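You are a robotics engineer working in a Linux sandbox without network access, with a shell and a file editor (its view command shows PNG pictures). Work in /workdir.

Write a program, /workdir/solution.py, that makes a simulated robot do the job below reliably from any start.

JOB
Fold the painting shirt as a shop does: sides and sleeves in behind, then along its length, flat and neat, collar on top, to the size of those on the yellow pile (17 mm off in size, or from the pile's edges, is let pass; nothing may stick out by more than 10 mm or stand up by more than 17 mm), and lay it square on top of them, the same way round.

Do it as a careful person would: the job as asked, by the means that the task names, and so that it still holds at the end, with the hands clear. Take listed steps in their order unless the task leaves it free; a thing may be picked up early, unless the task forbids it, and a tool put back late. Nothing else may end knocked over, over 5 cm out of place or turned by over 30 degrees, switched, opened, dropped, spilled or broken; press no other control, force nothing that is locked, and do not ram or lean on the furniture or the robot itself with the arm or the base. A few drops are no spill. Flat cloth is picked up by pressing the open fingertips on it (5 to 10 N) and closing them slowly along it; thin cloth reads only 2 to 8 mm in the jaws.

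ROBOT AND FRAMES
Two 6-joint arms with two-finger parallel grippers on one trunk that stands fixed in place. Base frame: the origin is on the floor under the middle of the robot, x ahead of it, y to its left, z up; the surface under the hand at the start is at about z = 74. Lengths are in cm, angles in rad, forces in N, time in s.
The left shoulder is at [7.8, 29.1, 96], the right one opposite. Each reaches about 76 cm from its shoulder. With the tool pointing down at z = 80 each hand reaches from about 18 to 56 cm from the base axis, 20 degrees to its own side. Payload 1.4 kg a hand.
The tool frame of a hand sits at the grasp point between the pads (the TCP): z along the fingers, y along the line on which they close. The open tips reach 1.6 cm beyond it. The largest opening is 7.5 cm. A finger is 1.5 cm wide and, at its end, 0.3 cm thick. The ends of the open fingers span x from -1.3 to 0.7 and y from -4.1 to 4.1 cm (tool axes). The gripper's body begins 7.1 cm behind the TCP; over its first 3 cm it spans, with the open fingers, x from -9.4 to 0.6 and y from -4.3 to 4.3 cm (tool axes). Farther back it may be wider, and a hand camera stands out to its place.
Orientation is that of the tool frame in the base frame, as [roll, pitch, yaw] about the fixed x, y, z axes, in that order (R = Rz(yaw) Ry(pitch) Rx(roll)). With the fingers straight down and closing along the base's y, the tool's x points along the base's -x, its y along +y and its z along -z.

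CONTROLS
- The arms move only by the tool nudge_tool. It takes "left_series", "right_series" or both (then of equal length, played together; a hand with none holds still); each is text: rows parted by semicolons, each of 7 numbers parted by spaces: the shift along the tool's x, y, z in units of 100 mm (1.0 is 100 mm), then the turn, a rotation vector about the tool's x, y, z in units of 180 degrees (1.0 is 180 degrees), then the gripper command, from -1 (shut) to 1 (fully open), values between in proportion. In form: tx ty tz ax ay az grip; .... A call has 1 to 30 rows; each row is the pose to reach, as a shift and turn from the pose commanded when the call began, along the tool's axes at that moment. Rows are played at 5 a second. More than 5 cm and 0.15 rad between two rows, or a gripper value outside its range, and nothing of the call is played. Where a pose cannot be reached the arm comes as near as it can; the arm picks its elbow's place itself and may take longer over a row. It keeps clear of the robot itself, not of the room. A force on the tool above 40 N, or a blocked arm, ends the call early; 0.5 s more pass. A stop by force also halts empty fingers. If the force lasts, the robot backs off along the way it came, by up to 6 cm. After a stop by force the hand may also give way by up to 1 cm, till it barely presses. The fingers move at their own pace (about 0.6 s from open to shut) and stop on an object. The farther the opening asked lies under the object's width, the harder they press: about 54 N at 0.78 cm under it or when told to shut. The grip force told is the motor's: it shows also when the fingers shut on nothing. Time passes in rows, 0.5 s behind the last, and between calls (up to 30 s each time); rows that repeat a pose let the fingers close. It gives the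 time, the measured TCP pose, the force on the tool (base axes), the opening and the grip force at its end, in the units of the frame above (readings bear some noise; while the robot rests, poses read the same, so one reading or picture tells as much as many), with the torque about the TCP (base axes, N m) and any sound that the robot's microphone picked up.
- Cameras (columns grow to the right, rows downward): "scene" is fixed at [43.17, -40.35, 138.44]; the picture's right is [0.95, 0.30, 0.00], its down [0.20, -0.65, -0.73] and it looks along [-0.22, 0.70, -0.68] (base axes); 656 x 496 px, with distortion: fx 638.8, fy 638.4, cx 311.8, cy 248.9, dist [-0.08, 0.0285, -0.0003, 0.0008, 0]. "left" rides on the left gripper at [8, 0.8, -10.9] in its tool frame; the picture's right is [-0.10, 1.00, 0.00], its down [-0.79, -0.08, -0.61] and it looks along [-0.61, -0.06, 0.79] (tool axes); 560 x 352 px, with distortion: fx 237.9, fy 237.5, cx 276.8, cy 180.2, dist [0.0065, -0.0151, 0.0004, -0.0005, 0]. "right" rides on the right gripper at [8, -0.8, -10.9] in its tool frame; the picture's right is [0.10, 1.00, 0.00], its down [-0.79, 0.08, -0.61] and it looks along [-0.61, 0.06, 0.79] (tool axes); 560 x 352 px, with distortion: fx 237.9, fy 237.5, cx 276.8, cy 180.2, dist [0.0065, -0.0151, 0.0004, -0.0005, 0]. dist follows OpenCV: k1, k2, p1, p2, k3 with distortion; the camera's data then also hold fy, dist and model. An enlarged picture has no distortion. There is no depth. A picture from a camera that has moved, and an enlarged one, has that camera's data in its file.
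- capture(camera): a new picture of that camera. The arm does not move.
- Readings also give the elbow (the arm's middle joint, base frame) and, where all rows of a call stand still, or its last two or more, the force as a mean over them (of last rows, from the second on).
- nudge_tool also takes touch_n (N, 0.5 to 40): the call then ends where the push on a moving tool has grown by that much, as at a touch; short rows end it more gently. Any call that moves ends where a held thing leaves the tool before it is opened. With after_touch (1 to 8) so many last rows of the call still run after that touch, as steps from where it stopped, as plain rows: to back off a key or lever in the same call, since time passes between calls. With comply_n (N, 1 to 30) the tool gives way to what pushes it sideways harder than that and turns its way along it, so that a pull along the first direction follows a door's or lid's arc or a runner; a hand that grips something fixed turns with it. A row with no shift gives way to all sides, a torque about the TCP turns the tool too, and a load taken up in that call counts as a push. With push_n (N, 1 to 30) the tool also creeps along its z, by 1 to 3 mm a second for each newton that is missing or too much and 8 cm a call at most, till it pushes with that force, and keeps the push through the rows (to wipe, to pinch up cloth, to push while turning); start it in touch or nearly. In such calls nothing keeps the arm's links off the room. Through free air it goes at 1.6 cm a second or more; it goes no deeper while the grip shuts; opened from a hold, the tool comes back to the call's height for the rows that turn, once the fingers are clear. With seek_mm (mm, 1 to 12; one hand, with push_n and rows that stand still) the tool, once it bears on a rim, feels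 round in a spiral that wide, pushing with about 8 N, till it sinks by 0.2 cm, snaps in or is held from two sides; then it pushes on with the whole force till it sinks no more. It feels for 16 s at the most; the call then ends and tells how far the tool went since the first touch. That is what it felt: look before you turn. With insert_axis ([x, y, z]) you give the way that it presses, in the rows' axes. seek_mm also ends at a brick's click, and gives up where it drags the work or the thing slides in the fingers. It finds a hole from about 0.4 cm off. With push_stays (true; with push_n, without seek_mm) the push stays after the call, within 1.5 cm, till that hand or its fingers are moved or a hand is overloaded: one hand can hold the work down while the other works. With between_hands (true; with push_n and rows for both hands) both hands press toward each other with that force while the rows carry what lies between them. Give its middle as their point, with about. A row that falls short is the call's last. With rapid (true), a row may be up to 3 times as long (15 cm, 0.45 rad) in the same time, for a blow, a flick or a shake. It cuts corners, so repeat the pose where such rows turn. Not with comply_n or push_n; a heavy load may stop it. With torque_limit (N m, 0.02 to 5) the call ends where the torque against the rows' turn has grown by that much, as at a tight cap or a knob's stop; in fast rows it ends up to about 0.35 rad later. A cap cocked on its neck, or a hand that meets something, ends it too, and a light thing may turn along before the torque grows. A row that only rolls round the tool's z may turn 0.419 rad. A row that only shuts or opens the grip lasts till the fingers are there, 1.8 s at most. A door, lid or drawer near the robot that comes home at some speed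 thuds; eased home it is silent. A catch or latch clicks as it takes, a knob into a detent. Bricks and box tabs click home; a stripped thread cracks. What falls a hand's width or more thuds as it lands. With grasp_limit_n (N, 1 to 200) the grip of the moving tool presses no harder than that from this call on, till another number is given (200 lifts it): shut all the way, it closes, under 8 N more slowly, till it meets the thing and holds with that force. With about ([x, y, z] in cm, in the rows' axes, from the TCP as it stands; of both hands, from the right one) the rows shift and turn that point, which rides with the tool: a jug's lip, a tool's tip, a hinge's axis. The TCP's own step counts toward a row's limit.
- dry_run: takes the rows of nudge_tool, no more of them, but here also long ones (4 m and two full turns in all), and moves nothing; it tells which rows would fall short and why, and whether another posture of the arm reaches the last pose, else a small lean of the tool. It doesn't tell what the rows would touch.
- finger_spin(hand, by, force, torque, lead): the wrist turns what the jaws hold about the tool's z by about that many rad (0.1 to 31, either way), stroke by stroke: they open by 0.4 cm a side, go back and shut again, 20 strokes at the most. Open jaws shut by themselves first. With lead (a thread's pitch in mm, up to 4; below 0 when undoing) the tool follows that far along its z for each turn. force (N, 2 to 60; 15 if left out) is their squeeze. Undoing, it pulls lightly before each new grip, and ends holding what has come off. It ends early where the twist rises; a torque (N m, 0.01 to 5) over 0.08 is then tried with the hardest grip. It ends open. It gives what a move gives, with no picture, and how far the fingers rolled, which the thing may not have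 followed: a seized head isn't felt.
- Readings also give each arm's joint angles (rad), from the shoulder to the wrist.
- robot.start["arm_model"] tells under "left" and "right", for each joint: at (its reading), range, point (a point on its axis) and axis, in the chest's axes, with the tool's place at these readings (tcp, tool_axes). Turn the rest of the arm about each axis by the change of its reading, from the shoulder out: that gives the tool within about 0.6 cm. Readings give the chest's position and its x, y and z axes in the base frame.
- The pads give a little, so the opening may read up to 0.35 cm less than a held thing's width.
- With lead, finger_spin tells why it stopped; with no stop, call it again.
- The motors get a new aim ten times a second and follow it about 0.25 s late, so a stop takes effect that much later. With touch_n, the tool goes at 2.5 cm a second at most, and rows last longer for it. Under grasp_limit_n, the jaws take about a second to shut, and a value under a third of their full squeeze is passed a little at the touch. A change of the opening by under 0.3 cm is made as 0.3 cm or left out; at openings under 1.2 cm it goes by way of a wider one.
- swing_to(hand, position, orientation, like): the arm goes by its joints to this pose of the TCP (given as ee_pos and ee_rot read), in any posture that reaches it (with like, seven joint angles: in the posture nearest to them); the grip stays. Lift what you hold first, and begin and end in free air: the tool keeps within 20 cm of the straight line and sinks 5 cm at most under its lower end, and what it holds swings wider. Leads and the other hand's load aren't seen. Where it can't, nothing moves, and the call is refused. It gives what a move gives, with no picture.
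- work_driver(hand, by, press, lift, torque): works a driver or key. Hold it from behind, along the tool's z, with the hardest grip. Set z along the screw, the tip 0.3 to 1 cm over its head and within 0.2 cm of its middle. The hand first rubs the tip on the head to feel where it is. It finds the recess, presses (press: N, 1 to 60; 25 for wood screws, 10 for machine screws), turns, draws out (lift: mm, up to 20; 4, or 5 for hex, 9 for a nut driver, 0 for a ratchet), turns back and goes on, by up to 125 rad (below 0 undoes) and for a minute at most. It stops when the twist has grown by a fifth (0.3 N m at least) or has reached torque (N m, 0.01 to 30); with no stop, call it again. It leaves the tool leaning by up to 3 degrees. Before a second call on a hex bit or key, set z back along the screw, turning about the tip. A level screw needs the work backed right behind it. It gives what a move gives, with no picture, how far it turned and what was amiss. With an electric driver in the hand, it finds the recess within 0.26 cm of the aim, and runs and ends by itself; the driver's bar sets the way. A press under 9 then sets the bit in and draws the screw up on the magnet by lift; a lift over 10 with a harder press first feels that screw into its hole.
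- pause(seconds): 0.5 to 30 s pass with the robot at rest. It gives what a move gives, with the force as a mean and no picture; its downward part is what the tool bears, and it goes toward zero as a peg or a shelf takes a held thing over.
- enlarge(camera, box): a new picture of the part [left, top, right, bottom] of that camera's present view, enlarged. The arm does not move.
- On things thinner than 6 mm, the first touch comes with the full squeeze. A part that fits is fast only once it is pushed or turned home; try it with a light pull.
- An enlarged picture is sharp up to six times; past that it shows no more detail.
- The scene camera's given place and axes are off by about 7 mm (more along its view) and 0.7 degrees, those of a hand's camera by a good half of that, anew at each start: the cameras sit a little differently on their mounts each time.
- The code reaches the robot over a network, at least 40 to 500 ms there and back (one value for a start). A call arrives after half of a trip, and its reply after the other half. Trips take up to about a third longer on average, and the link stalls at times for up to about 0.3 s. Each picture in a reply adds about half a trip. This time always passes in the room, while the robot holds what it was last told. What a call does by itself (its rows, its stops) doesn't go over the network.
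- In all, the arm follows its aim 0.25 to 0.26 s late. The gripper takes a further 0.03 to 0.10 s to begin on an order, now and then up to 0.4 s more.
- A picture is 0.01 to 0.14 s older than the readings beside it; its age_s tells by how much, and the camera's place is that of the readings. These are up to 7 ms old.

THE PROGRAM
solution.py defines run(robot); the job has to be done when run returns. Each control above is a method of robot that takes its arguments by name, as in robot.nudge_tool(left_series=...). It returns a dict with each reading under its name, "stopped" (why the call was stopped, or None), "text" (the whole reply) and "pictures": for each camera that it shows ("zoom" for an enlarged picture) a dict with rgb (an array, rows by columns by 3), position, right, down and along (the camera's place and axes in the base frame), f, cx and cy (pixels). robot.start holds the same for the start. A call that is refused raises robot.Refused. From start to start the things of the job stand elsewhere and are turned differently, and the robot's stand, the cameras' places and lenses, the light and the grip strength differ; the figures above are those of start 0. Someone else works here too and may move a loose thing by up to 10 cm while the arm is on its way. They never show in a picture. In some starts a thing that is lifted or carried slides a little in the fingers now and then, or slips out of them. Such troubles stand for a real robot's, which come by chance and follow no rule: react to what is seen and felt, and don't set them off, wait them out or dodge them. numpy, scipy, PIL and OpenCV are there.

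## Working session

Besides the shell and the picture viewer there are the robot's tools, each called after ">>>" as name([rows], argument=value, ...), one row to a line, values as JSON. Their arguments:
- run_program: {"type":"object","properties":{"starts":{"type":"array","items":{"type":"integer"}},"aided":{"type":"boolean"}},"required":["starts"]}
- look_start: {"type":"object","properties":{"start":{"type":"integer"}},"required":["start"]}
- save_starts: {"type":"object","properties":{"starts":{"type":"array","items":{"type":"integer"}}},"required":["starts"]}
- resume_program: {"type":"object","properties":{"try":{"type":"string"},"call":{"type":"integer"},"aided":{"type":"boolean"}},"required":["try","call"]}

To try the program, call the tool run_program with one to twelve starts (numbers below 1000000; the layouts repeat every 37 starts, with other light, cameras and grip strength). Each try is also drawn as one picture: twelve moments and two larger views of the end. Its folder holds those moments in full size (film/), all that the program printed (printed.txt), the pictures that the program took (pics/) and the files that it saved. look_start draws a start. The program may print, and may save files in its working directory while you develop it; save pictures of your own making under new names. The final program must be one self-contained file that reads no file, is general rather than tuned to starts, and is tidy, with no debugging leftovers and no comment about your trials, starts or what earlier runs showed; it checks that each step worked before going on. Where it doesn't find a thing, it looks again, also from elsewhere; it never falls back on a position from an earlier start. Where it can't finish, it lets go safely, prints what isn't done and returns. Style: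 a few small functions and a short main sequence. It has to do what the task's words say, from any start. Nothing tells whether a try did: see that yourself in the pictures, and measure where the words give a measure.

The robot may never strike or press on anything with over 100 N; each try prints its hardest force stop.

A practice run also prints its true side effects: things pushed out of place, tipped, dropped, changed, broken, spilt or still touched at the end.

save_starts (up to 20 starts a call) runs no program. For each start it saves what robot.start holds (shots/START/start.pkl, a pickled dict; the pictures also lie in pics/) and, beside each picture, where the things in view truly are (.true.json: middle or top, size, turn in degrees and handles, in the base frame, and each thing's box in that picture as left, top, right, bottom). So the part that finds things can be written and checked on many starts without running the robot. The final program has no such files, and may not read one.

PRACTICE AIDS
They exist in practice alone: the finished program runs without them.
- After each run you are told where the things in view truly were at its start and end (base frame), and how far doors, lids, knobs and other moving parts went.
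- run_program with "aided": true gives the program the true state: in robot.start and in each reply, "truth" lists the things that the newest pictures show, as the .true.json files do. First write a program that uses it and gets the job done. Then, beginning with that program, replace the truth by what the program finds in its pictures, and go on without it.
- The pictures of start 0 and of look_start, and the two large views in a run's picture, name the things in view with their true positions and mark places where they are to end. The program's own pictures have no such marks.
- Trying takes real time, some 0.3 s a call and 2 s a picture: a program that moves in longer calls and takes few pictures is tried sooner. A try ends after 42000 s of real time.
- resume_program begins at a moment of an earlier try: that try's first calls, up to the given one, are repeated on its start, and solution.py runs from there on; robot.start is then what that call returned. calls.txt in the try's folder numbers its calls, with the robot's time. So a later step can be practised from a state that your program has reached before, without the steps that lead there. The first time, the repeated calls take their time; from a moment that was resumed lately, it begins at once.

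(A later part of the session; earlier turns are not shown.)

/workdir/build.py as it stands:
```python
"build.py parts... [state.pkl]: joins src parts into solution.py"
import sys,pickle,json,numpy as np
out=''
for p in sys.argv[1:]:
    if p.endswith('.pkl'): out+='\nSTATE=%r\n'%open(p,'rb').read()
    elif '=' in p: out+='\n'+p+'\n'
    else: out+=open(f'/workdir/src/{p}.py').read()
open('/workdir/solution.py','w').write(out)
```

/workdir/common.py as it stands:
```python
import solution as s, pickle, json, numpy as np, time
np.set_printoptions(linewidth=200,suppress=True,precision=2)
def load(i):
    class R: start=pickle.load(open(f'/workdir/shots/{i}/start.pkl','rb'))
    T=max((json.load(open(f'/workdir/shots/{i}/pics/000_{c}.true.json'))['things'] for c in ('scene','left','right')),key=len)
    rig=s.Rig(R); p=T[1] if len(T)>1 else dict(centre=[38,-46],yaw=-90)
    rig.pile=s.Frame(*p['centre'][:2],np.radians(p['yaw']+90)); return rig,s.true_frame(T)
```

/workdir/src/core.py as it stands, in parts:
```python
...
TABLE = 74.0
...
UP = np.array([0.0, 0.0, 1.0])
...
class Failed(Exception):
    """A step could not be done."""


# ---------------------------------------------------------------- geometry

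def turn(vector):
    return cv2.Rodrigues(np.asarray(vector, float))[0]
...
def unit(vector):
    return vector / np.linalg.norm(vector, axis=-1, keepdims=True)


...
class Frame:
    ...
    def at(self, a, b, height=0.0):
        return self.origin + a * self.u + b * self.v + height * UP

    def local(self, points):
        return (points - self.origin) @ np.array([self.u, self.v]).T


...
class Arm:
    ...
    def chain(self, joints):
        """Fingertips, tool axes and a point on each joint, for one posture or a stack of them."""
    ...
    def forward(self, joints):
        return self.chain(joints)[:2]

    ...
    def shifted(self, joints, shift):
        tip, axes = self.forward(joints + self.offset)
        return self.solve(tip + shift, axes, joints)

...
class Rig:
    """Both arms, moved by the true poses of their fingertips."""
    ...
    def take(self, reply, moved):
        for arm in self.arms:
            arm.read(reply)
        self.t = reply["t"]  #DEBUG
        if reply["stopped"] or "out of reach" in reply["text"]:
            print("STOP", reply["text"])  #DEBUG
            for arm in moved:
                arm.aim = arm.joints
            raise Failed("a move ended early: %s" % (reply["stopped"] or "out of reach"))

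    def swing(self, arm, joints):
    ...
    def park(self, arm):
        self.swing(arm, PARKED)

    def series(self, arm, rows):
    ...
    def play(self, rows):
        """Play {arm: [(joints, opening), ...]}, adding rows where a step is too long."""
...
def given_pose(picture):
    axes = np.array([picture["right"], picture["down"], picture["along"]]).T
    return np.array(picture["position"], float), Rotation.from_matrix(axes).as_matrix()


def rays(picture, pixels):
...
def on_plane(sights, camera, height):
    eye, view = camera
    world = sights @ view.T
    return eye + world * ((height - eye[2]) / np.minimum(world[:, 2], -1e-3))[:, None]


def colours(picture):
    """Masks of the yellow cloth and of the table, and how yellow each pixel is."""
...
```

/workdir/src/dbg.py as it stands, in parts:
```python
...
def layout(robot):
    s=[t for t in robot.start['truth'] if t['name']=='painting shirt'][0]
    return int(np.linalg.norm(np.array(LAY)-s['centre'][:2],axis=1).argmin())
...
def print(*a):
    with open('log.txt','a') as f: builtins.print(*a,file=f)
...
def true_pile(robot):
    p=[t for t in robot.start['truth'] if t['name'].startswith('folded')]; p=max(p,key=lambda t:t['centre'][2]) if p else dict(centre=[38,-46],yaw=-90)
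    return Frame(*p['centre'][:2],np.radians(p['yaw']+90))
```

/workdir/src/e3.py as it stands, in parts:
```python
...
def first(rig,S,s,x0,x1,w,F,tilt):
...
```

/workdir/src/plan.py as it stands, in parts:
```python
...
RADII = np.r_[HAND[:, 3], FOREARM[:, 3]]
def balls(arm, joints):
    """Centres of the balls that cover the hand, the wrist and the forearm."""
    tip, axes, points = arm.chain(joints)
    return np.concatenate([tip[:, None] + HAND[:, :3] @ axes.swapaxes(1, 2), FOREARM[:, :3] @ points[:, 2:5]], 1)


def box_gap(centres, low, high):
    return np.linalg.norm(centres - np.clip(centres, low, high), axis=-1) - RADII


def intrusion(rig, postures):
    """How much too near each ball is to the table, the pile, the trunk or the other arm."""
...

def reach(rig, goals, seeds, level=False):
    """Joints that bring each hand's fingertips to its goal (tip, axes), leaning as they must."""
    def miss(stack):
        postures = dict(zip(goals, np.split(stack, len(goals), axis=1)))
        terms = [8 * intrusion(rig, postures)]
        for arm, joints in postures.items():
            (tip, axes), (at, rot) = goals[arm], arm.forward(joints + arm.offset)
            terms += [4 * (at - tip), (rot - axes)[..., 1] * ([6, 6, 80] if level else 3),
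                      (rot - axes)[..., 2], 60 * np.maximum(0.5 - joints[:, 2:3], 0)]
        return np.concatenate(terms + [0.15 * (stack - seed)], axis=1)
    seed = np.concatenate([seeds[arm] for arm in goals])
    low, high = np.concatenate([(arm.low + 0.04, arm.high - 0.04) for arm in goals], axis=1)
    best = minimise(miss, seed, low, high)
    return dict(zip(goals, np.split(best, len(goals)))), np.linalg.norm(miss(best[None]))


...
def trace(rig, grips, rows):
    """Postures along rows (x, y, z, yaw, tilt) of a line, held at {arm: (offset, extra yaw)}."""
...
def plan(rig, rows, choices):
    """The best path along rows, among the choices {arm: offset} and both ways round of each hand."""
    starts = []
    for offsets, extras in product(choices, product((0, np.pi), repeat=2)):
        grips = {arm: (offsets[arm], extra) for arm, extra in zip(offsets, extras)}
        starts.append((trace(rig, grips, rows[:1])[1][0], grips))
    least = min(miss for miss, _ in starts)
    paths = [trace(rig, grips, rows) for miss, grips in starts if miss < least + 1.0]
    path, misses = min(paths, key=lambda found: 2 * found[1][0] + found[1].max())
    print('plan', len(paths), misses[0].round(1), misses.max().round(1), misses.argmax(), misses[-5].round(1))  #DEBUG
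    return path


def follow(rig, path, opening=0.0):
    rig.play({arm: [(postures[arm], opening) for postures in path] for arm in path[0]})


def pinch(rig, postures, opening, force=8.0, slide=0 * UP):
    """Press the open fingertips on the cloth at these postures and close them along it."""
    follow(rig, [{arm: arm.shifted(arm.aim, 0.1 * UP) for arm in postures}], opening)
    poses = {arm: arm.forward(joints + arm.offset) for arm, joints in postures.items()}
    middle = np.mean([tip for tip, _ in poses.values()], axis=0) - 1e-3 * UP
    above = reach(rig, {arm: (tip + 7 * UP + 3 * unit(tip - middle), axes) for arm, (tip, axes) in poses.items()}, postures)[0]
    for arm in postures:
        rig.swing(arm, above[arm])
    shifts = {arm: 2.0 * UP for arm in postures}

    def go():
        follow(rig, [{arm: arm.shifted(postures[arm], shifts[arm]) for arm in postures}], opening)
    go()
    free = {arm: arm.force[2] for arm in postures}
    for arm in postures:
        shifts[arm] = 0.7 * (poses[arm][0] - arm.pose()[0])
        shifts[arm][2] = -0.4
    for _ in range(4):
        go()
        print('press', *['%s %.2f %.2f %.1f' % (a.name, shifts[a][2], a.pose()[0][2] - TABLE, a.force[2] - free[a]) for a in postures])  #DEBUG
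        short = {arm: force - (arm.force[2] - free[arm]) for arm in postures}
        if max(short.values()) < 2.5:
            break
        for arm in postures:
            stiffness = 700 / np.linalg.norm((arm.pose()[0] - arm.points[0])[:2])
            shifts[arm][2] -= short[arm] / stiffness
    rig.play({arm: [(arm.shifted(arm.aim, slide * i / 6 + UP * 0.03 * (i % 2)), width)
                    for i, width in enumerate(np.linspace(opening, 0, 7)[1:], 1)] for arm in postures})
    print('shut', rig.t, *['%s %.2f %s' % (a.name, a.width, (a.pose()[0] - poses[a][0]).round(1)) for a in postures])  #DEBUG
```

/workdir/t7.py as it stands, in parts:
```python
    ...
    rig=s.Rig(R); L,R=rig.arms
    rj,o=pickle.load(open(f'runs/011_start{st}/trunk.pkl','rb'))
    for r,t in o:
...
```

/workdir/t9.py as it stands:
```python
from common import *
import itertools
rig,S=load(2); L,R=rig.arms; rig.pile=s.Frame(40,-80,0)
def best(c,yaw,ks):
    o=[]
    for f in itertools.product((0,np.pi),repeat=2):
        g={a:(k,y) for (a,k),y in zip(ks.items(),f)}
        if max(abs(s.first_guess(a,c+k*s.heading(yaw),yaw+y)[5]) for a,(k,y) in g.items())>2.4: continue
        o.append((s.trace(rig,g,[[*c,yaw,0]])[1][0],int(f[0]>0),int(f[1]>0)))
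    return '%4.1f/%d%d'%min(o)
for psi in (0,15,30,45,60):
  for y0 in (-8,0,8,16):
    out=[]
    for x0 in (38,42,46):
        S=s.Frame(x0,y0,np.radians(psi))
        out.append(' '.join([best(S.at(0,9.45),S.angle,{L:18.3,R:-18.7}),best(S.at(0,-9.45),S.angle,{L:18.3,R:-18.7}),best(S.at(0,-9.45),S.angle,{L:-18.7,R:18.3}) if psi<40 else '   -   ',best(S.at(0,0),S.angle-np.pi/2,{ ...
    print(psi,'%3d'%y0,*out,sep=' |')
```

View /workdir/pics/m.png

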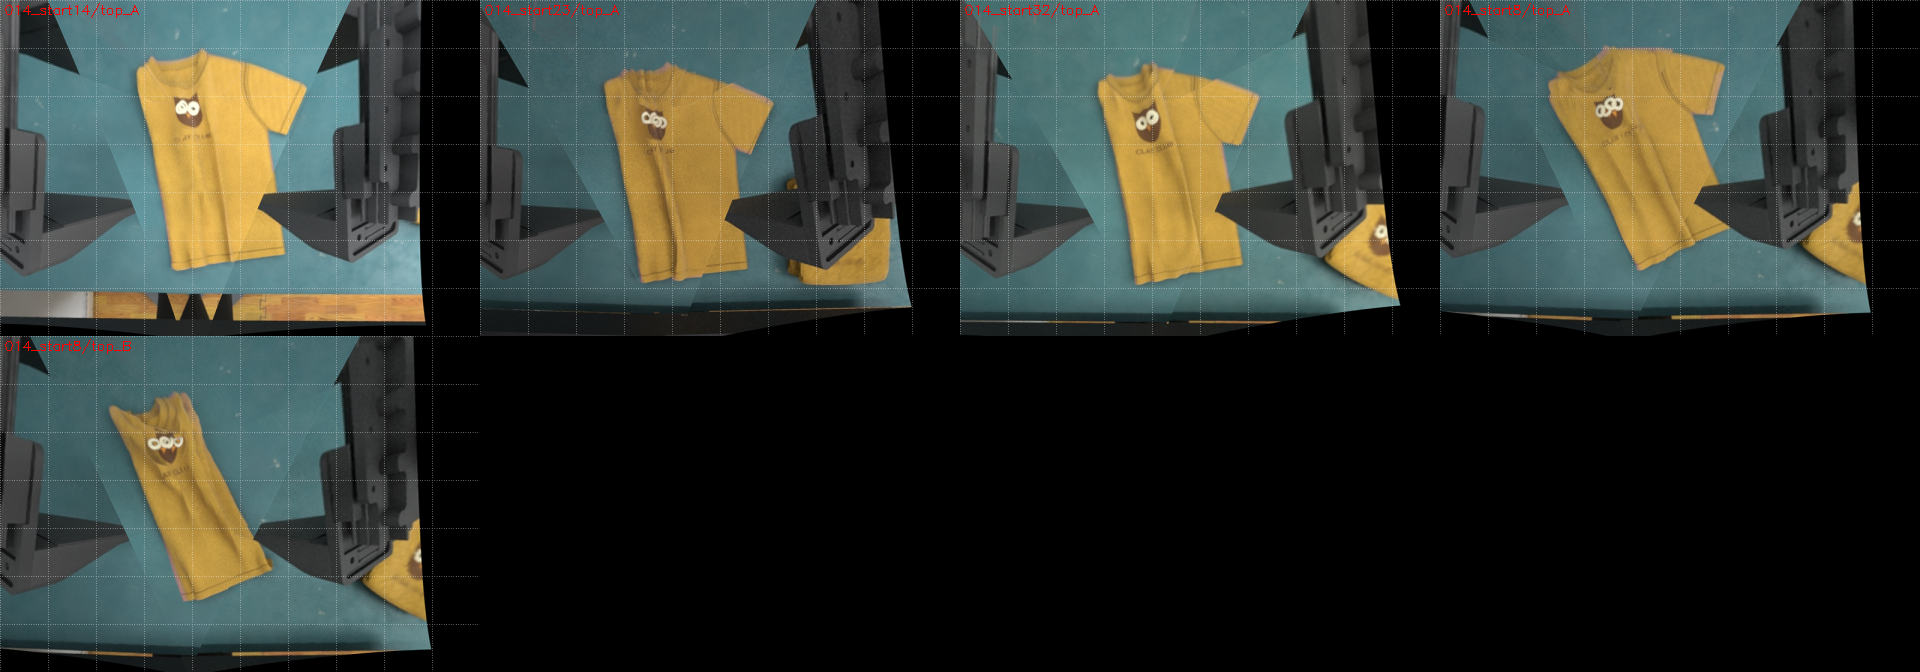

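```bash
cd /workdir && cat > src/e5.py <<'E'
def gap_(L,ql,R,Q):
    a,b=balls(L,ql[None]),balls(R,Q); return (np.linalg.norm(a[:,:,None]-b[:,None],axis=3)-RADII[:,None]-RADII).min((1,2))
def run(robot):
    rig=Rig(robot); L,R=rig.arms; rng=np.random.default_rng(layout(robot)); out=[]; rig.pile=true_pile(robot)
    for a in rig.arms: rig.park(a)
    follow(rig,[{a:a.shifted(a.aim,.1*UP) for a in rig.arms}],4.5)
    def sample(a,n,zmin):
        Q=rng.uniform([-.6,-.2,.5,-.3,.7,-2],[1.5,1.6,2.6,1.5,2.4,2],(n,6)); p,r=a.forward(Q)
        return Q[(p[:,2]>zmin)&(p[:,2]<100)&(r[:,2,2]<-.4)&(p[:,0]<70)&(p[:,1]*a.side<36)&(p[:,0]>13)]
    QL=sample(L,20000,81); QL=QL[intrusion(rig,{L:QL}).max(1)==0]; QL=QL[L.forward(QL)[0][:,0]>23]
    QA=sample(R,20000,74); bad=intrusion(rig,{R:QA}).max(1); QR=QA[bad==0]
    def ask(Q):
        try: return robot.dry_run(right_series=rig.series(R,np.c_[Q,[4.5]*len(Q)]))['text']
        except robot.Refused: return None
    def cut(q0,q1,f,hi,lo):
        Q=np.linspace(q0,q1,400); g=f(Q); i=np.argmax(g<hi); j=np.argmax(g<lo)
        return np.linspace(Q[i],Q[j],24) if j>i>0 else None
    plate=lambda Q:box_gap(balls(R,Q),[-20,-49,0],[15,49,85.3]).min(1)
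    T=[]; g=plate(QA); ok=QA[g>9]
    for q1 in QA[g<-1.5][:250]:
        Q=cut(ok[np.linalg.norm(ok-q1,axis=1).argmin()],q1,plate,6,-1.5)
        if Q is not None: T.append((Q,ask(Q)))
    pickle.dump(T,open('trunk.pkl','wb'))
    for ql in QL:
        g=gap_(L,ql,R,QR); hit=QR[g<-3.5]; ok=QR[g>10]
        if len(hit)<30: continue
        try: rig.swing(L,ql)
        except (robot.Refused,Failed): continue
        for q1 in hit[rng.choice(len(hit),12)]:
            Q=cut(ok[np.linalg.norm((ok-q1)*[2,1,1,1,1,1],axis=1).argmin()],q1,lambda Q:gap_(L,ql,R,Q),6,-3.5)
            if Q is not None: out.append((L.joints,Q,ask(Q)))
        if len(out)>600: break
    pickle.dump(out,open('gap.pkl','wb'))
E
python build.py core plan dbg e5
```

```text
(no output)
```

>>> run_program(starts=[32,2,5], aided=true)

```text
start 32: the program crashed; ended at 55 s after 400 calls; force stops 0; side effects: none; picture: runs/015_start32/film.png
truly, at the start (base frame, cm): painting shirt middle [45.7, 1.2, 74.2], its own corners (two of the hem, then the upper outer ends) [[19.7, 13.0, 74.2], [26.3, -19.7, 74.2], [61.9, -21.2, 74.3], [51.9, 28.2, 74.2]], the middle of its top edge [65.6, 5.2, 74.2], 100% lying open; folded painting shirt middle [33.0, -45.5, 77.1], turned -117.0 degrees; folded painting shirt middle [33.8, -45.1, 75.0], turned -119.0 degrees
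truly, at the end (base frame, cm): painting shirt middle [45.7, 1.2, 74.2], its own corners (two of the hem, then the upper outer ends) [[19.7, 13.0, 74.2], [26.3, -19.7, 74.2], [61.9, -21.2, 74.3], [51.9, 28.2, 74.2]], the middle of its top edge [65.6, 5.2, 74.2], 100% lying open; folded painting shirt middle [33.0, -45.5, 77.1], turned -117.0 degrees; folded painting shirt middle [33.8, -45.1, 75.0], turned -119.0 degrees
Traceback (most recent call last):
  File "solution.py", line 618, in run
    Q=cut(ok[np.linalg.norm((ok-q1)*[2,1,1,1,1,1],axis=1).argmin()],q1,lambda Q:gap_(L,ql,R,Q),6,-3.5)
             ~~~~~~~~~~~~~~~~~~~~~~~~~~~~~~~~~~~~~~~~~~~~~~~~~~~^^
ValueError: attempt to get argmin of an empty sequence

start 2: the program ran to its end; ended at 247 s after 781 calls; force stops 0; side effects: none; picture: runs/015_start2/film.png
truly, at the start (base frame, cm): painting shirt middle [46.4, -3.0, 74.2], its own corners (two of the hem, then the upper outer ends) [[21.4, 10.7, 74.2], [25.5, -22.4, 74.2], [60.9, -26.7, 74.3], [54.7, 23.4, 74.3]], the middle of its top edge [66.5, -0.6, 74.2], 100% lying open; folded painting shirt middle [32.7, -49.2, 77.1], turned -85.0 degrees; folded painting shirt middle [33.9, -48.5, 75.0], turned -87.0 degrees
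truly, at the end (base frame, cm): painting shirt middle [46.4, -3.0, 74.2], its own corners (two of the hem, then the upper outer ends) [[21.4, 10.7, 74.2], [25.5, -22.4, 74.2], [60.9, -26.7, 74.3], [54.7, 23.4, 74.3]], the middle of its top edge [66.5, -0.6, 74.2], 100% lying open; folded painting shirt middle [32.7, -49.2, 77.1], turned -85.0 degrees; folded painting shirt middle [33.9, -48.5, 75.0], turned -87.0 degrees

start 5: the program ran to its end; ended at 199 s after 789 calls; force stops 0; side effects: none; picture: runs/015_start5/film.png
truly, at the start (base frame, cm): painting shirt middle [52.3, -6.6, 74.2], its own corners (two of the hem, then the upper outer ends) [[27.1, 6.8, 74.2], [31.6, -26.2, 74.2], [67.1, -30.1, 74.3], [60.3, 19.9, 74.3]], the middle of its top edge [72.4, -3.9, 74.2], 100% lying open; folded painting shirt middle [40.0, -48.8, 77.1], turned -114.0 degrees; folded painting shirt middle [40.9, -48.4, 75.0], turned -117.0 degrees
truly, at the end (base frame, cm): painting shirt middle [52.3, -6.6, 74.2], its own corners (two of the hem, then the upper outer ends) [[27.1, 6.8, 74.2], [31.6, -26.2, 74.2], [67.1, -30.1, 74.3], [60.3, 19.9, 74.3]], the middle of its top edge [72.4, -3.9, 74.2], 100% lying open; folded painting shirt middle [40.0, -48.8, 77.1], turned -114.0 degrees; folded painting shirt middle [40.9, -48.4, 75.0], turned -117.0 degrees
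```

```bash
cd /workdir && cat > t10.py <<'E'
from common import *
import re,collections
def frames(a,Q):
    tip,R,P=a.chain(Q); ax=s.unit(np.cross(s.UP,P[:,1]-P[:,0])); O=[];F=[]
    for i in (1,2,3):
        e=s.unit(P[:,i+1]-P[:,i]); O.append(P[:,i]); F.append(np.stack([e,ax,np.cross(e,ax)],-1))
    return np.stack(O+[tip],1),np.stack(F+[R],1)
D=[];T=[]
def label(Q,t,key):
    if t is None: return []
    m=re.search(r'\(row (\d+): ([^;]*)',t)
    if not m: return [(Q[-1],1)]
    i=int(m[1])-1
    return [(Q[i-1],1),(Q[i],-1)] if i>0 and key in m[2] else []
for st in (2,5,32):
    rig,_=load(st); L,R=rig.arms
    if st!=32:
        d=[(l,q,y) for l,Q,t in pickle.load(open(f'runs/015_start{st}/gap.pkl','rb')) for q,y in label(Q,t,'other arm')]
        l,q,y=map(np.array,zip(*d)); D.append((*frames(L,l),*frames(R,q),y))
    d=[x for Q,t in pickle.load(open(f'runs/015_start{st}/trunk.pkl','rb')) for x in label(Q,t,'body')]
    q,y=map(np.array,zip(*d)); T.append((*frames(R,q),y))
OL,FL,OR,FR,Y=map(np.concatenate,zip(*D)); OT,FT,YT=map(np.concatenate,zip(*T)); print(len(Y),(Y<0).sum(),len(YT),(YT<0).sum())
B=np.array([(0,x,0,0,3.5) for x in (6,11,16,21)]+[(1,0,0,0,5)]+[(1,x,0,z,3.5) for x,z in ((5,3),(10,3),(15,2),(20,1))]+[(2,0,0,0,4.5),(2,5,0,4,4),(2,8,0,0,4)]+[(3,*h) for h in s.HAND]+[(3,0,2.4,-1,1),(3,0,-2.4,-1,1),(3,0,3.5,-5.5,1.5),(3,0,-3.5,-5.5,1.5)],float)
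k=B[:,0].astype(int); X=B[:,1:].copy(); X0=X.copy(); box=np.array([15,49,85.3]); n=len(k)
def cen(O,F): return O[:,k]+np.einsum('nkij,kj->nki',F[:,k],X[:,:3])
m=v=0
for it in range(701):
    a,b=cen(OL,FL),cen(OR,FR); d=a[:,:,None]-b[:,None]; g=(np.linalg.norm(d,axis=3)-X[:,3][:,None]-X[:,3]).reshape(len(Y),-1); i,j=np.divmod(g.argmin(1),n); g=g.min(1); N=np.arange(len(Y)); u=s.unit(d[N,i,j])
    w=-Y/(1+np.exp(Y*g/.2))*np.where(Y<0,6,1); G=np.zeros_like(X)
    np.add.at(G,i,w[:,None]*np.c_[np.einsum('ni,nij->nj',u,FL[N,k[i]]),-np.ones(len(N))]); np.add.at(G,j,w[:,None]*np.c_[np.einsum('ni,nij->nj',-u,FR[N,k[j]]),-np.ones(len(N))])
    c=cen(OT,FT); e=c-np.clip(c,[-20,-49,0],box); gt=np.linalg.norm(e,axis=2)-X[:,3]; h=gt.argmin(1); gt=gt.min(1)
    if it%700==0:
        for nm,gg,yy in (('arm',g,Y),('trunk',gt,YT)): print(nm,'hit',np.percentile(gg[yy<0],[5,50,90,97,99,100]),'ok',np.percentile(gg[yy>0],[0,1,10,50]))
    G+=(X-X0)*.6; G[k<3,1]=0; m=.9*m+.1*G; v=.99*v+.01*G*G; X-=.015*m/(np.sqrt(v)+1e-3)
print(np.c_[k,X].round(1).tolist())
for q in np.argsort(-g*(Y<0))[:8]: print(g[q].round(1),i[q],j[q],a[q,i[q]].round(0),b[q,j[q]].round(0))
for hh in range(n):
    q=np.nonzero((h==hh)&(YT<0))[0]
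    if len(q): w=q[gt[q].argmax()]; print('trunk',hh,len(q),np.percentile(gt[q],[10,50,90,100]),c[w,hh].round(0))
E
python t10.py
```

```text
2212 1091 606 301
arm hit [-2.48 -0.28  1.66  2.55  4.16  7.  ] ok [-4.41 -3.61 -1.91  0.05]
trunk hit [-0.56  0.29  1.49  2.39  2.75  3.14] ok [-1.54 -1.28 -0.14  0.64]
arm hit [-1.56 -0.68 -0.13  0.14  0.34  1.13] ok [-3.24 -1.69 -0.97 -0.28]
trunk hit [-0.22  0.49  1.14  1.58  2.03  2.67] ok [-1.92 -0.79  0.18  0.81]
[[0.0, 6.0, 0.0, 0.0, 3.5], [0.0, 11.1, 0.0, -0.0, 3.6], [0.0, 15.7, 0.0, 0.1, 3.7], [0.0, 21.4, 0.0, 0.8, 5.4], [1.0, -0.3, 0.0, 1.1, 6.4], [1.0, 2.9, 0.0, 5.8, 8.6], [1.0, 11.3, 0.0, 2.9, 3.7], [1.0, 16.1, 0.0, 2.5, 3.8], [1.0, 22.6, 0.0, 0.8, 4.7], [2.0, 0.7, 0.0, -0.3, 5.1], [2.0, 7.4, 0.0, 3.1, 3.4], [2.0, 9.9, 0.0, 2.3, 3.6], [3.0, 9.0, -0.5, -13.8, 1.5], [3.0, 2.0, 0.6, -13.3, 0.7], [3.0, -1.5, 5.2, -7.9, 0.8], [3.0, -1.8, -5.2, -9.4, 1.3], [3.0, -8.5, 3.3, -8.3, 1.9], [3.0, -8.3, -3.6, -8.1, 2.0], [3.0, -3.4, -0.5, -14.3, 1.2], [3.0, -4.6, 0.0, -18.0, 3.7], [3.0, -1.5, 2.6, -1.0, 1.1], [3.0, -1.2, -3.3, -0.8, 1.0], [3.0, 0.9, 3.1, -4.8, 0.6], [3.0, 0.9, -3.8, -5.6, 0.9]]
1.1 7 10 [ 45.  15. 108.] [ 44.  17. 100.]
0.8 20 16 [52. -8. 84.] [54. -7. 81.]
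0.8 11 17 [ 35. -12. 104.] [ 40. -15. 104.]
0.7 17 10 [ 54.   4. 107.] [ 55.   0. 102.]
0.7 11 16 [ 37.  18. 109.] [ 40.  17. 104.]
0.6 11 19 [ 34.  18. 103.] [ 38.  14. 107.]
0.6 11 16 [43. 19. 95.] [42. 17. 89.]
0.5 11 10 [ 39.  20. 113.] [ 39.  14. 110.]
trunk 11 4 [0.02 0.1  0.22 0.26] [16. 23. 89.]
trunk 12 109 [-0.19  0.34  0.72  1.57] [18. 22. 80.]
trunk 13 1 [0.17 0.17 0.17 0.17] [16.  1. 86.]
trunk 14 36 [0.01 0.48 1.53 1.85] [18.  5. 86.]
trunk 15 1 [0.96 0.96 0.96 0.96] [16.  3. 87.]
trunk 16 66 [0.24 0.7  1.16 2.67] [20. 12. 82.]
trunk 17 2 [0.44 0.59 0.75 0.79] [ 18. -29.  81.]
trunk 19 32 [0.12 0.5  0.91 1.1 ] [19. 26. 88.]
trunk 20 22 [-0.09  0.74  1.77  2.01] [18. -2. 82.]
trunk 21 1 [0.1 0.1 0.1 0.1] [16. 12. 86.]
trunk 22 14 [0.33 0.89 1.2  1.5 ] [17. 11. 85.]
trunk 23 13 [-0.24  0.28  1.33  2.03] [17. 16. 87.]
```

```bash
cd /workdir && python - <<'E'
s=open('src/plan.py').read()
a=s.index('HAND = '); b=s.index('def reach(')
s=s[:a]+'''# Balls that cover the hand (place in tool axes, radius) and the arm (link, along, above, radius).
HAND = np.array([(9, 0, -13.8, 1.9), (4, 0, -13.5, 1), (-1.5, 5, -8.8, 1.5), (-1.5, -5, -8.8, 1.5),
                 (-8.4, 3.5, -8.4, 2.1), (-8.4, -3.5, -8.4, 2.1), (-4.5, 0, -11, 3.5), (-4.6, 0, -18, 3.7)])
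LINKS = np.array([(1, 11, 0, 3.7), (1, 16, 0, 3.7), (1, 21.5, 0.8, 5.2), (2, 1.5, 3.5, 7.5), (2, 11, 3, 3.8),
                  (2, 16, 2.5, 3.8), (2, 22, 0.8, 4.7), (3, 0.7, -0.3, 5.1), (3, 7.4, 3.1, 3.7), (3, 9.9, 2.3, 3.8)])
RADII = np.r_[HAND[:, 3], LINKS[:, 3]]


def balls(arm, joints):
    tip, axes, points = arm.chain(np.atleast_2d(joints))
    link = LINKS[:, 0].astype(int)
    along = unit(np.diff(points, axis=1))
    above = np.cross(along, unit(np.cross(UP, along[:, :1])))
    return np.concatenate([tip[:, None] + HAND[:, :3] @ axes.swapaxes(1, 2),
                           points[:, link] + along[:, link] * LINKS[:, 1:2] + above[:, link] * LINKS[:, 2:3]], 1)


def box_gaps(centres, low, high):
    return np.linalg.norm(centres - np.clip(centres, low, high), axis=-1) - RADII


def arm_gaps(first, second):
    return (np.linalg.norm(first[:, :, None] - second[:, None], axis=3) - RADII).min(2) - RADII


def intrusion(rig, postures):
    """How much too near each ball is to the table, the pile, the trunk or the other arm."""
    read = [balls(arm, joints) for arm, joints in postures.items()]
    gaps = []
    for (arm, joints), centres in zip(postures.items(), read):
        true = balls(arm, joints + arm.offset)
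        on_pile = np.concatenate([rig.pile.local(true), true[..., 2:]], axis=2)
        gaps += [true[..., 2] - RADII - TABLE - 1.2, box_gaps(on_pile, [-12, -10, 0], [12, 10, 78.2]) - 1.2]
        gaps += [box_gaps(points, [-20, -49, 0], [15, 49, 85.3]) - 1.8 for points in (true, centres)]
        gaps += [box_gaps(centres, [6, y, 0], [6, y, 97])[:, :count] - 7
                 for y, count in ((30 * arm.side, len(HAND)), (-30 * arm.side, None))]
    if len(read) == 2:
        apart = arm_gaps(*read)
        gaps += [apart - 2.2, 0.025 * (apart.min(1, keepdims=True) - 8)]
    return np.maximum(-np.concatenate(gaps, axis=1), 0)


'''+s[b:]
a=s.index('def follow('); b=s.index('def pinch(')
s=s[:a]+'''def follow(rig, path, opening=0.0):
    """Move along path; where one arm comes after the other, in steps too short to catch it up."""
    steps = [{arm: arm.aim for arm in path[0]}]
    for postures in path:
        last, count = steps[-1], 1
        if len(postures) == 2:
            ends = [balls(arm, [last[arm], postures[arm]]) for arm in postures]
            gaps = arm_gaps(ends[0][[0, 1, 0, 1]], ends[1][[0, 1, 1, 0]]).min(1)
            count = int(np.clip(1 + 3.5 * (gaps[:2].min() - gaps.min()) / max(gaps[:2].min() - 1, 1), 1, 5))
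        steps += [{arm: last[arm] + (postures[arm] - last[arm]) * (i + 1) / count for arm in last} for i in range(count)]
    rig.play({arm: [(postures[arm], opening) for postures in steps[1:]] for arm in path[0]})


def approach(rig, poses, seeds, opening):
    """Bring the hands above these poses, each from its own side, the nearer one first."""
    follow(rig, [{arm: arm.shifted(arm.aim, 0.1 * UP) for arm in poses}], opening)
    for aside in (5, 10, 16):
        goals = {arm: (tip + [0, aside * arm.side, 9], axes) for arm, (tip, axes) in poses.items()}
        above = reach(rig, goals, seeds)[0]
        try:
            for arm in sorted(poses, key=lambda arm: poses[arm][0][0]):
                rig.swing(arm, above[arm])
            return
        except rig.robot.Refused:
            print('approach refused', aside)  #DEBUG
            continue
    raise Failed("the hands found no way to the shirt")


'''+s[b:]
a=s.index('    follow(rig, [{arm: arm.shifted(arm.aim, 0.1 * UP) for arm in postures}]'); b=s.index('    shifts = {arm: 2.0')
s=s[:a]+'''    poses = {arm: arm.forward(joints + arm.offset) for arm, joints in postures.items()}
    approach(rig, poses, postures, opening)
'''+s[b:]
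s=s.replace('''    go()
    free =''','''    follow(rig, [{arm: arm.shifted(postures[arm], height * UP) for arm in postures} for height in (4, 2)], opening)
    free =''')
a=s.index('    rig.play({arm: [(arm.shifted(arm.aim, slide'); b=s.index("    print('shut'")
s=s[:a]+'''    pressing = {arm: arm.aim for arm in postures}
    for _ in range(3):
        widths = np.r_[np.arange(max(arm.width for arm in postures), 0, -0.7)[1:], 0]
        try:
            rig.play({arm: [(arm.shifted(pressing[arm], UP * 0.03 * (i % 2)), width)
                            for i, width in enumerate(widths, 1)] for arm in postures})
            break
        except Slipped:
            continue
'''+s[b:]
s=s.replace(", slide=0 * UP","")
s=s.replace("misses[-5].round(1))","misses[-5].round(1), 'gap', np.round([arm_gaps(*[balls(a, q) for a, q in p.items()]).min() for p in path[::4]]))")
open('src/plan.py','w').write(s)
s=open('src/core.py').read()
s=s.replace('''    """A step could not be done."""
''','''    """A step could not be done."""


class Slipped(Failed):
    """The cloth left a hand."""
''')
s=s.replace('''            raise Failed("a move ended early: %s" % (reply["stopped"] or "out of reach"))''','''            why = reply["stopped"] or "out of reach"
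            raise (Slipped if "left the tool" in why else Failed)("a move ended early: " + why)''')
s=s.replace('''print("STOP", reply["text"])''','''print("STOP", reply["stopped"], [l for l in reply["text"].split("\\n") if "out of reach" in l or "force" in l or "width" in l])''')
open('src/core.py','w').write(s)
s=open('t9.py').read()
s=s.replace("o.append((s.trace(rig,g,[[*c,yaw,0]])[1][0],int(f[0]>0),int(f[1]>0)))","P,m=s.trace(rig,g,[[*c,yaw,0]]); o.append((m[0],s.arm_gaps(*[s.balls(a,q) for a,q in P[0].items()]).min()))").replace("'%4.1f/%d%d'","'%4.1f/%-2.0f'").replace("(0,15,30,45,60)","(0,15,30,45)").replace("(-8,0,8,16)","(0,5,10,15)")
open('t9.py','w').write(s)
E
python build.py core plan dbg; OMP_NUM_THREADS=1 python t9.py
```

```text
0 |  0 | 0.8/5   3.4/2   0.8/5   0.6/7  | 1.1/4   2.2/2   1.1/4   0.6/7  | 1.1/4   5.6/4   1.1/4   0.6/7 
0 |  5 | 0.8/5   0.8/6   0.8/5   2.9/2  | 1.3/3   1.4/3   1.1/4   0.6/7  | 1.3/3   1.8/2   1.0/5   0.6/7 
0 | 10 | 1.1/5   0.8/5   0.8/5   0.6/7  | 2.0/4   1.0/4   1.0/4   0.7/7  | 2.7/2   1.2/4   1.3/4   0.6/7 
0 | 15 | 3.4/6   0.8/5   0.8/6   0.6/7  | 4.1/6   1.1/4   1.3/3   0.6/7  | 5.3/2   1.0/5   2.3/3   0.6/7 
15 |  0 | 0.3/8   1.1/5   1.4/3   3.4/2  | 0.5/7   1.6/5   2.5/2   1.0/5  | 0.7/6   6.5/11  1.9/2   0.6/7 
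15 |  5 | 0.4/7   0.6/8   1.5/2   0.9/6  | 0.5/7   0.9/6   2.9/2   0.9/6  | 0.8/6   1.7/8   3.8/2   0.6/7 
15 | 10 | 0.5/7   0.5/7   1.6/2   0.6/7  | 0.6/7   0.7/7   2.8/2   0.6/7  | 0.9/5   0.9/6   8.1/2   0.6/7 
15 | 15 | 1.7/6   0.5/7   2.1/2   1.2/8  | 2.7/6   0.7/6   4.1/2   0.6/7  | 1.9/3   0.9/6  10.5/2   0.6/7 
30 |  0 | 0.4/8   0.8/8   2.2/2   0.9/7  | 0.2/9   1.4/8   3.2/2   0.9/7  | 0.2/9   3.2/8   7.3/2   0.9/7 
30 |  5 | 0.3/8   0.4/8   2.7/2   4.4/2  | 0.3/8   0.8/8   4.4/2   3.6/2  | 0.5/10  1.6/8  10.7/2   0.9/7 
30 | 10 | 8.1/8   0.4/9   3.2/2   3.3/2  | 0.2/8   0.6/9   7.3/2   3.5/2  | 1.0/10  0.8/8  13.4/2   1.2/6 
30 | 15 | 0.6/7   0.3/9   9.3/2   1.7/8  | 0.4/7   0.5/9  11.8/2   2.0/10 | 0.9/7   0.7/8  19.3/2   1.6/8 
45 |  0 | 0.5/8   0.5/8     -     0.7/7  | 0.1/12  1.3/8     -     2.9/2  | 0.1/12  2.6/8     -     4.0/2 
45 |  5 | 0.5/8   0.2/12    -     7.2/2  | 0.1/10  0.5/8     -     3.8/2  | 0.1/11  1.5/8     -     5.9/2 
45 | 10 | 0.5/8   0.1/12    -     5.3/2  | 0.1/10  0.3/10    -     7.3/2  | 0.1/11  0.8/8     -     4.3/2 
45 | 15 |20.9/11  0.2/10    -     4.4/2  | 0.1/10  0.4/8     -     4.1/2  | 0.3/13  0.6/8     -     3.9/2 
```

```bash
cd /workdir && cat > t11.py <<'E'
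from common import *
for i in range(37):
    rig,S=load(i); o=[]
    for n,p in rig.robot.start['pictures'].items():
        c,t,_=s.colours(p); t=s.ndi.binary_opening(t,iterations=4); r,c=np.nonzero(t); P=s.on_plane(s.rays(p,np.c_[c,r][::5]),s.given_pose(p),74); P=P[(P[:,1]>-5)&(P[:,1]<25)]
        o.append(np.percentile(P[:,0],.2) if len(P)>50 else 99)
    print(i,'%.0f/%.0f'%(min(o),min(S.at(0,b)[0] for b in (-16.6,16.6))),end=' | ')
E
python t11.py
```

```text
0 14/18 | 1 15/18 | 2 16/21 | 3 13/19 | 4 18/28 | 5 18/27 | 6 15/23 | 7 17/20 | 8 13/19 | 9 14/20 | 10 12/19 | 11 18/22 | 12 16/19 | 13 15/25 | 14 18/21 | 15 18/22 | 16 14/22 | 17 15/19 | 18 22/28 | 19 18/26 | 20 14/18 | 21 19/24 | 22 14/20 | 23 13/19 | 24 13/20 | 25 13/17 | 26 14/19 | 27 18/23 | 28 13/18 | 29 14/18 | 30 19/20 | 31 19/22 | 32 14/20 | 33 14/22 | 34 14/17 | 35 23/26 | 36 18/25 | 
```

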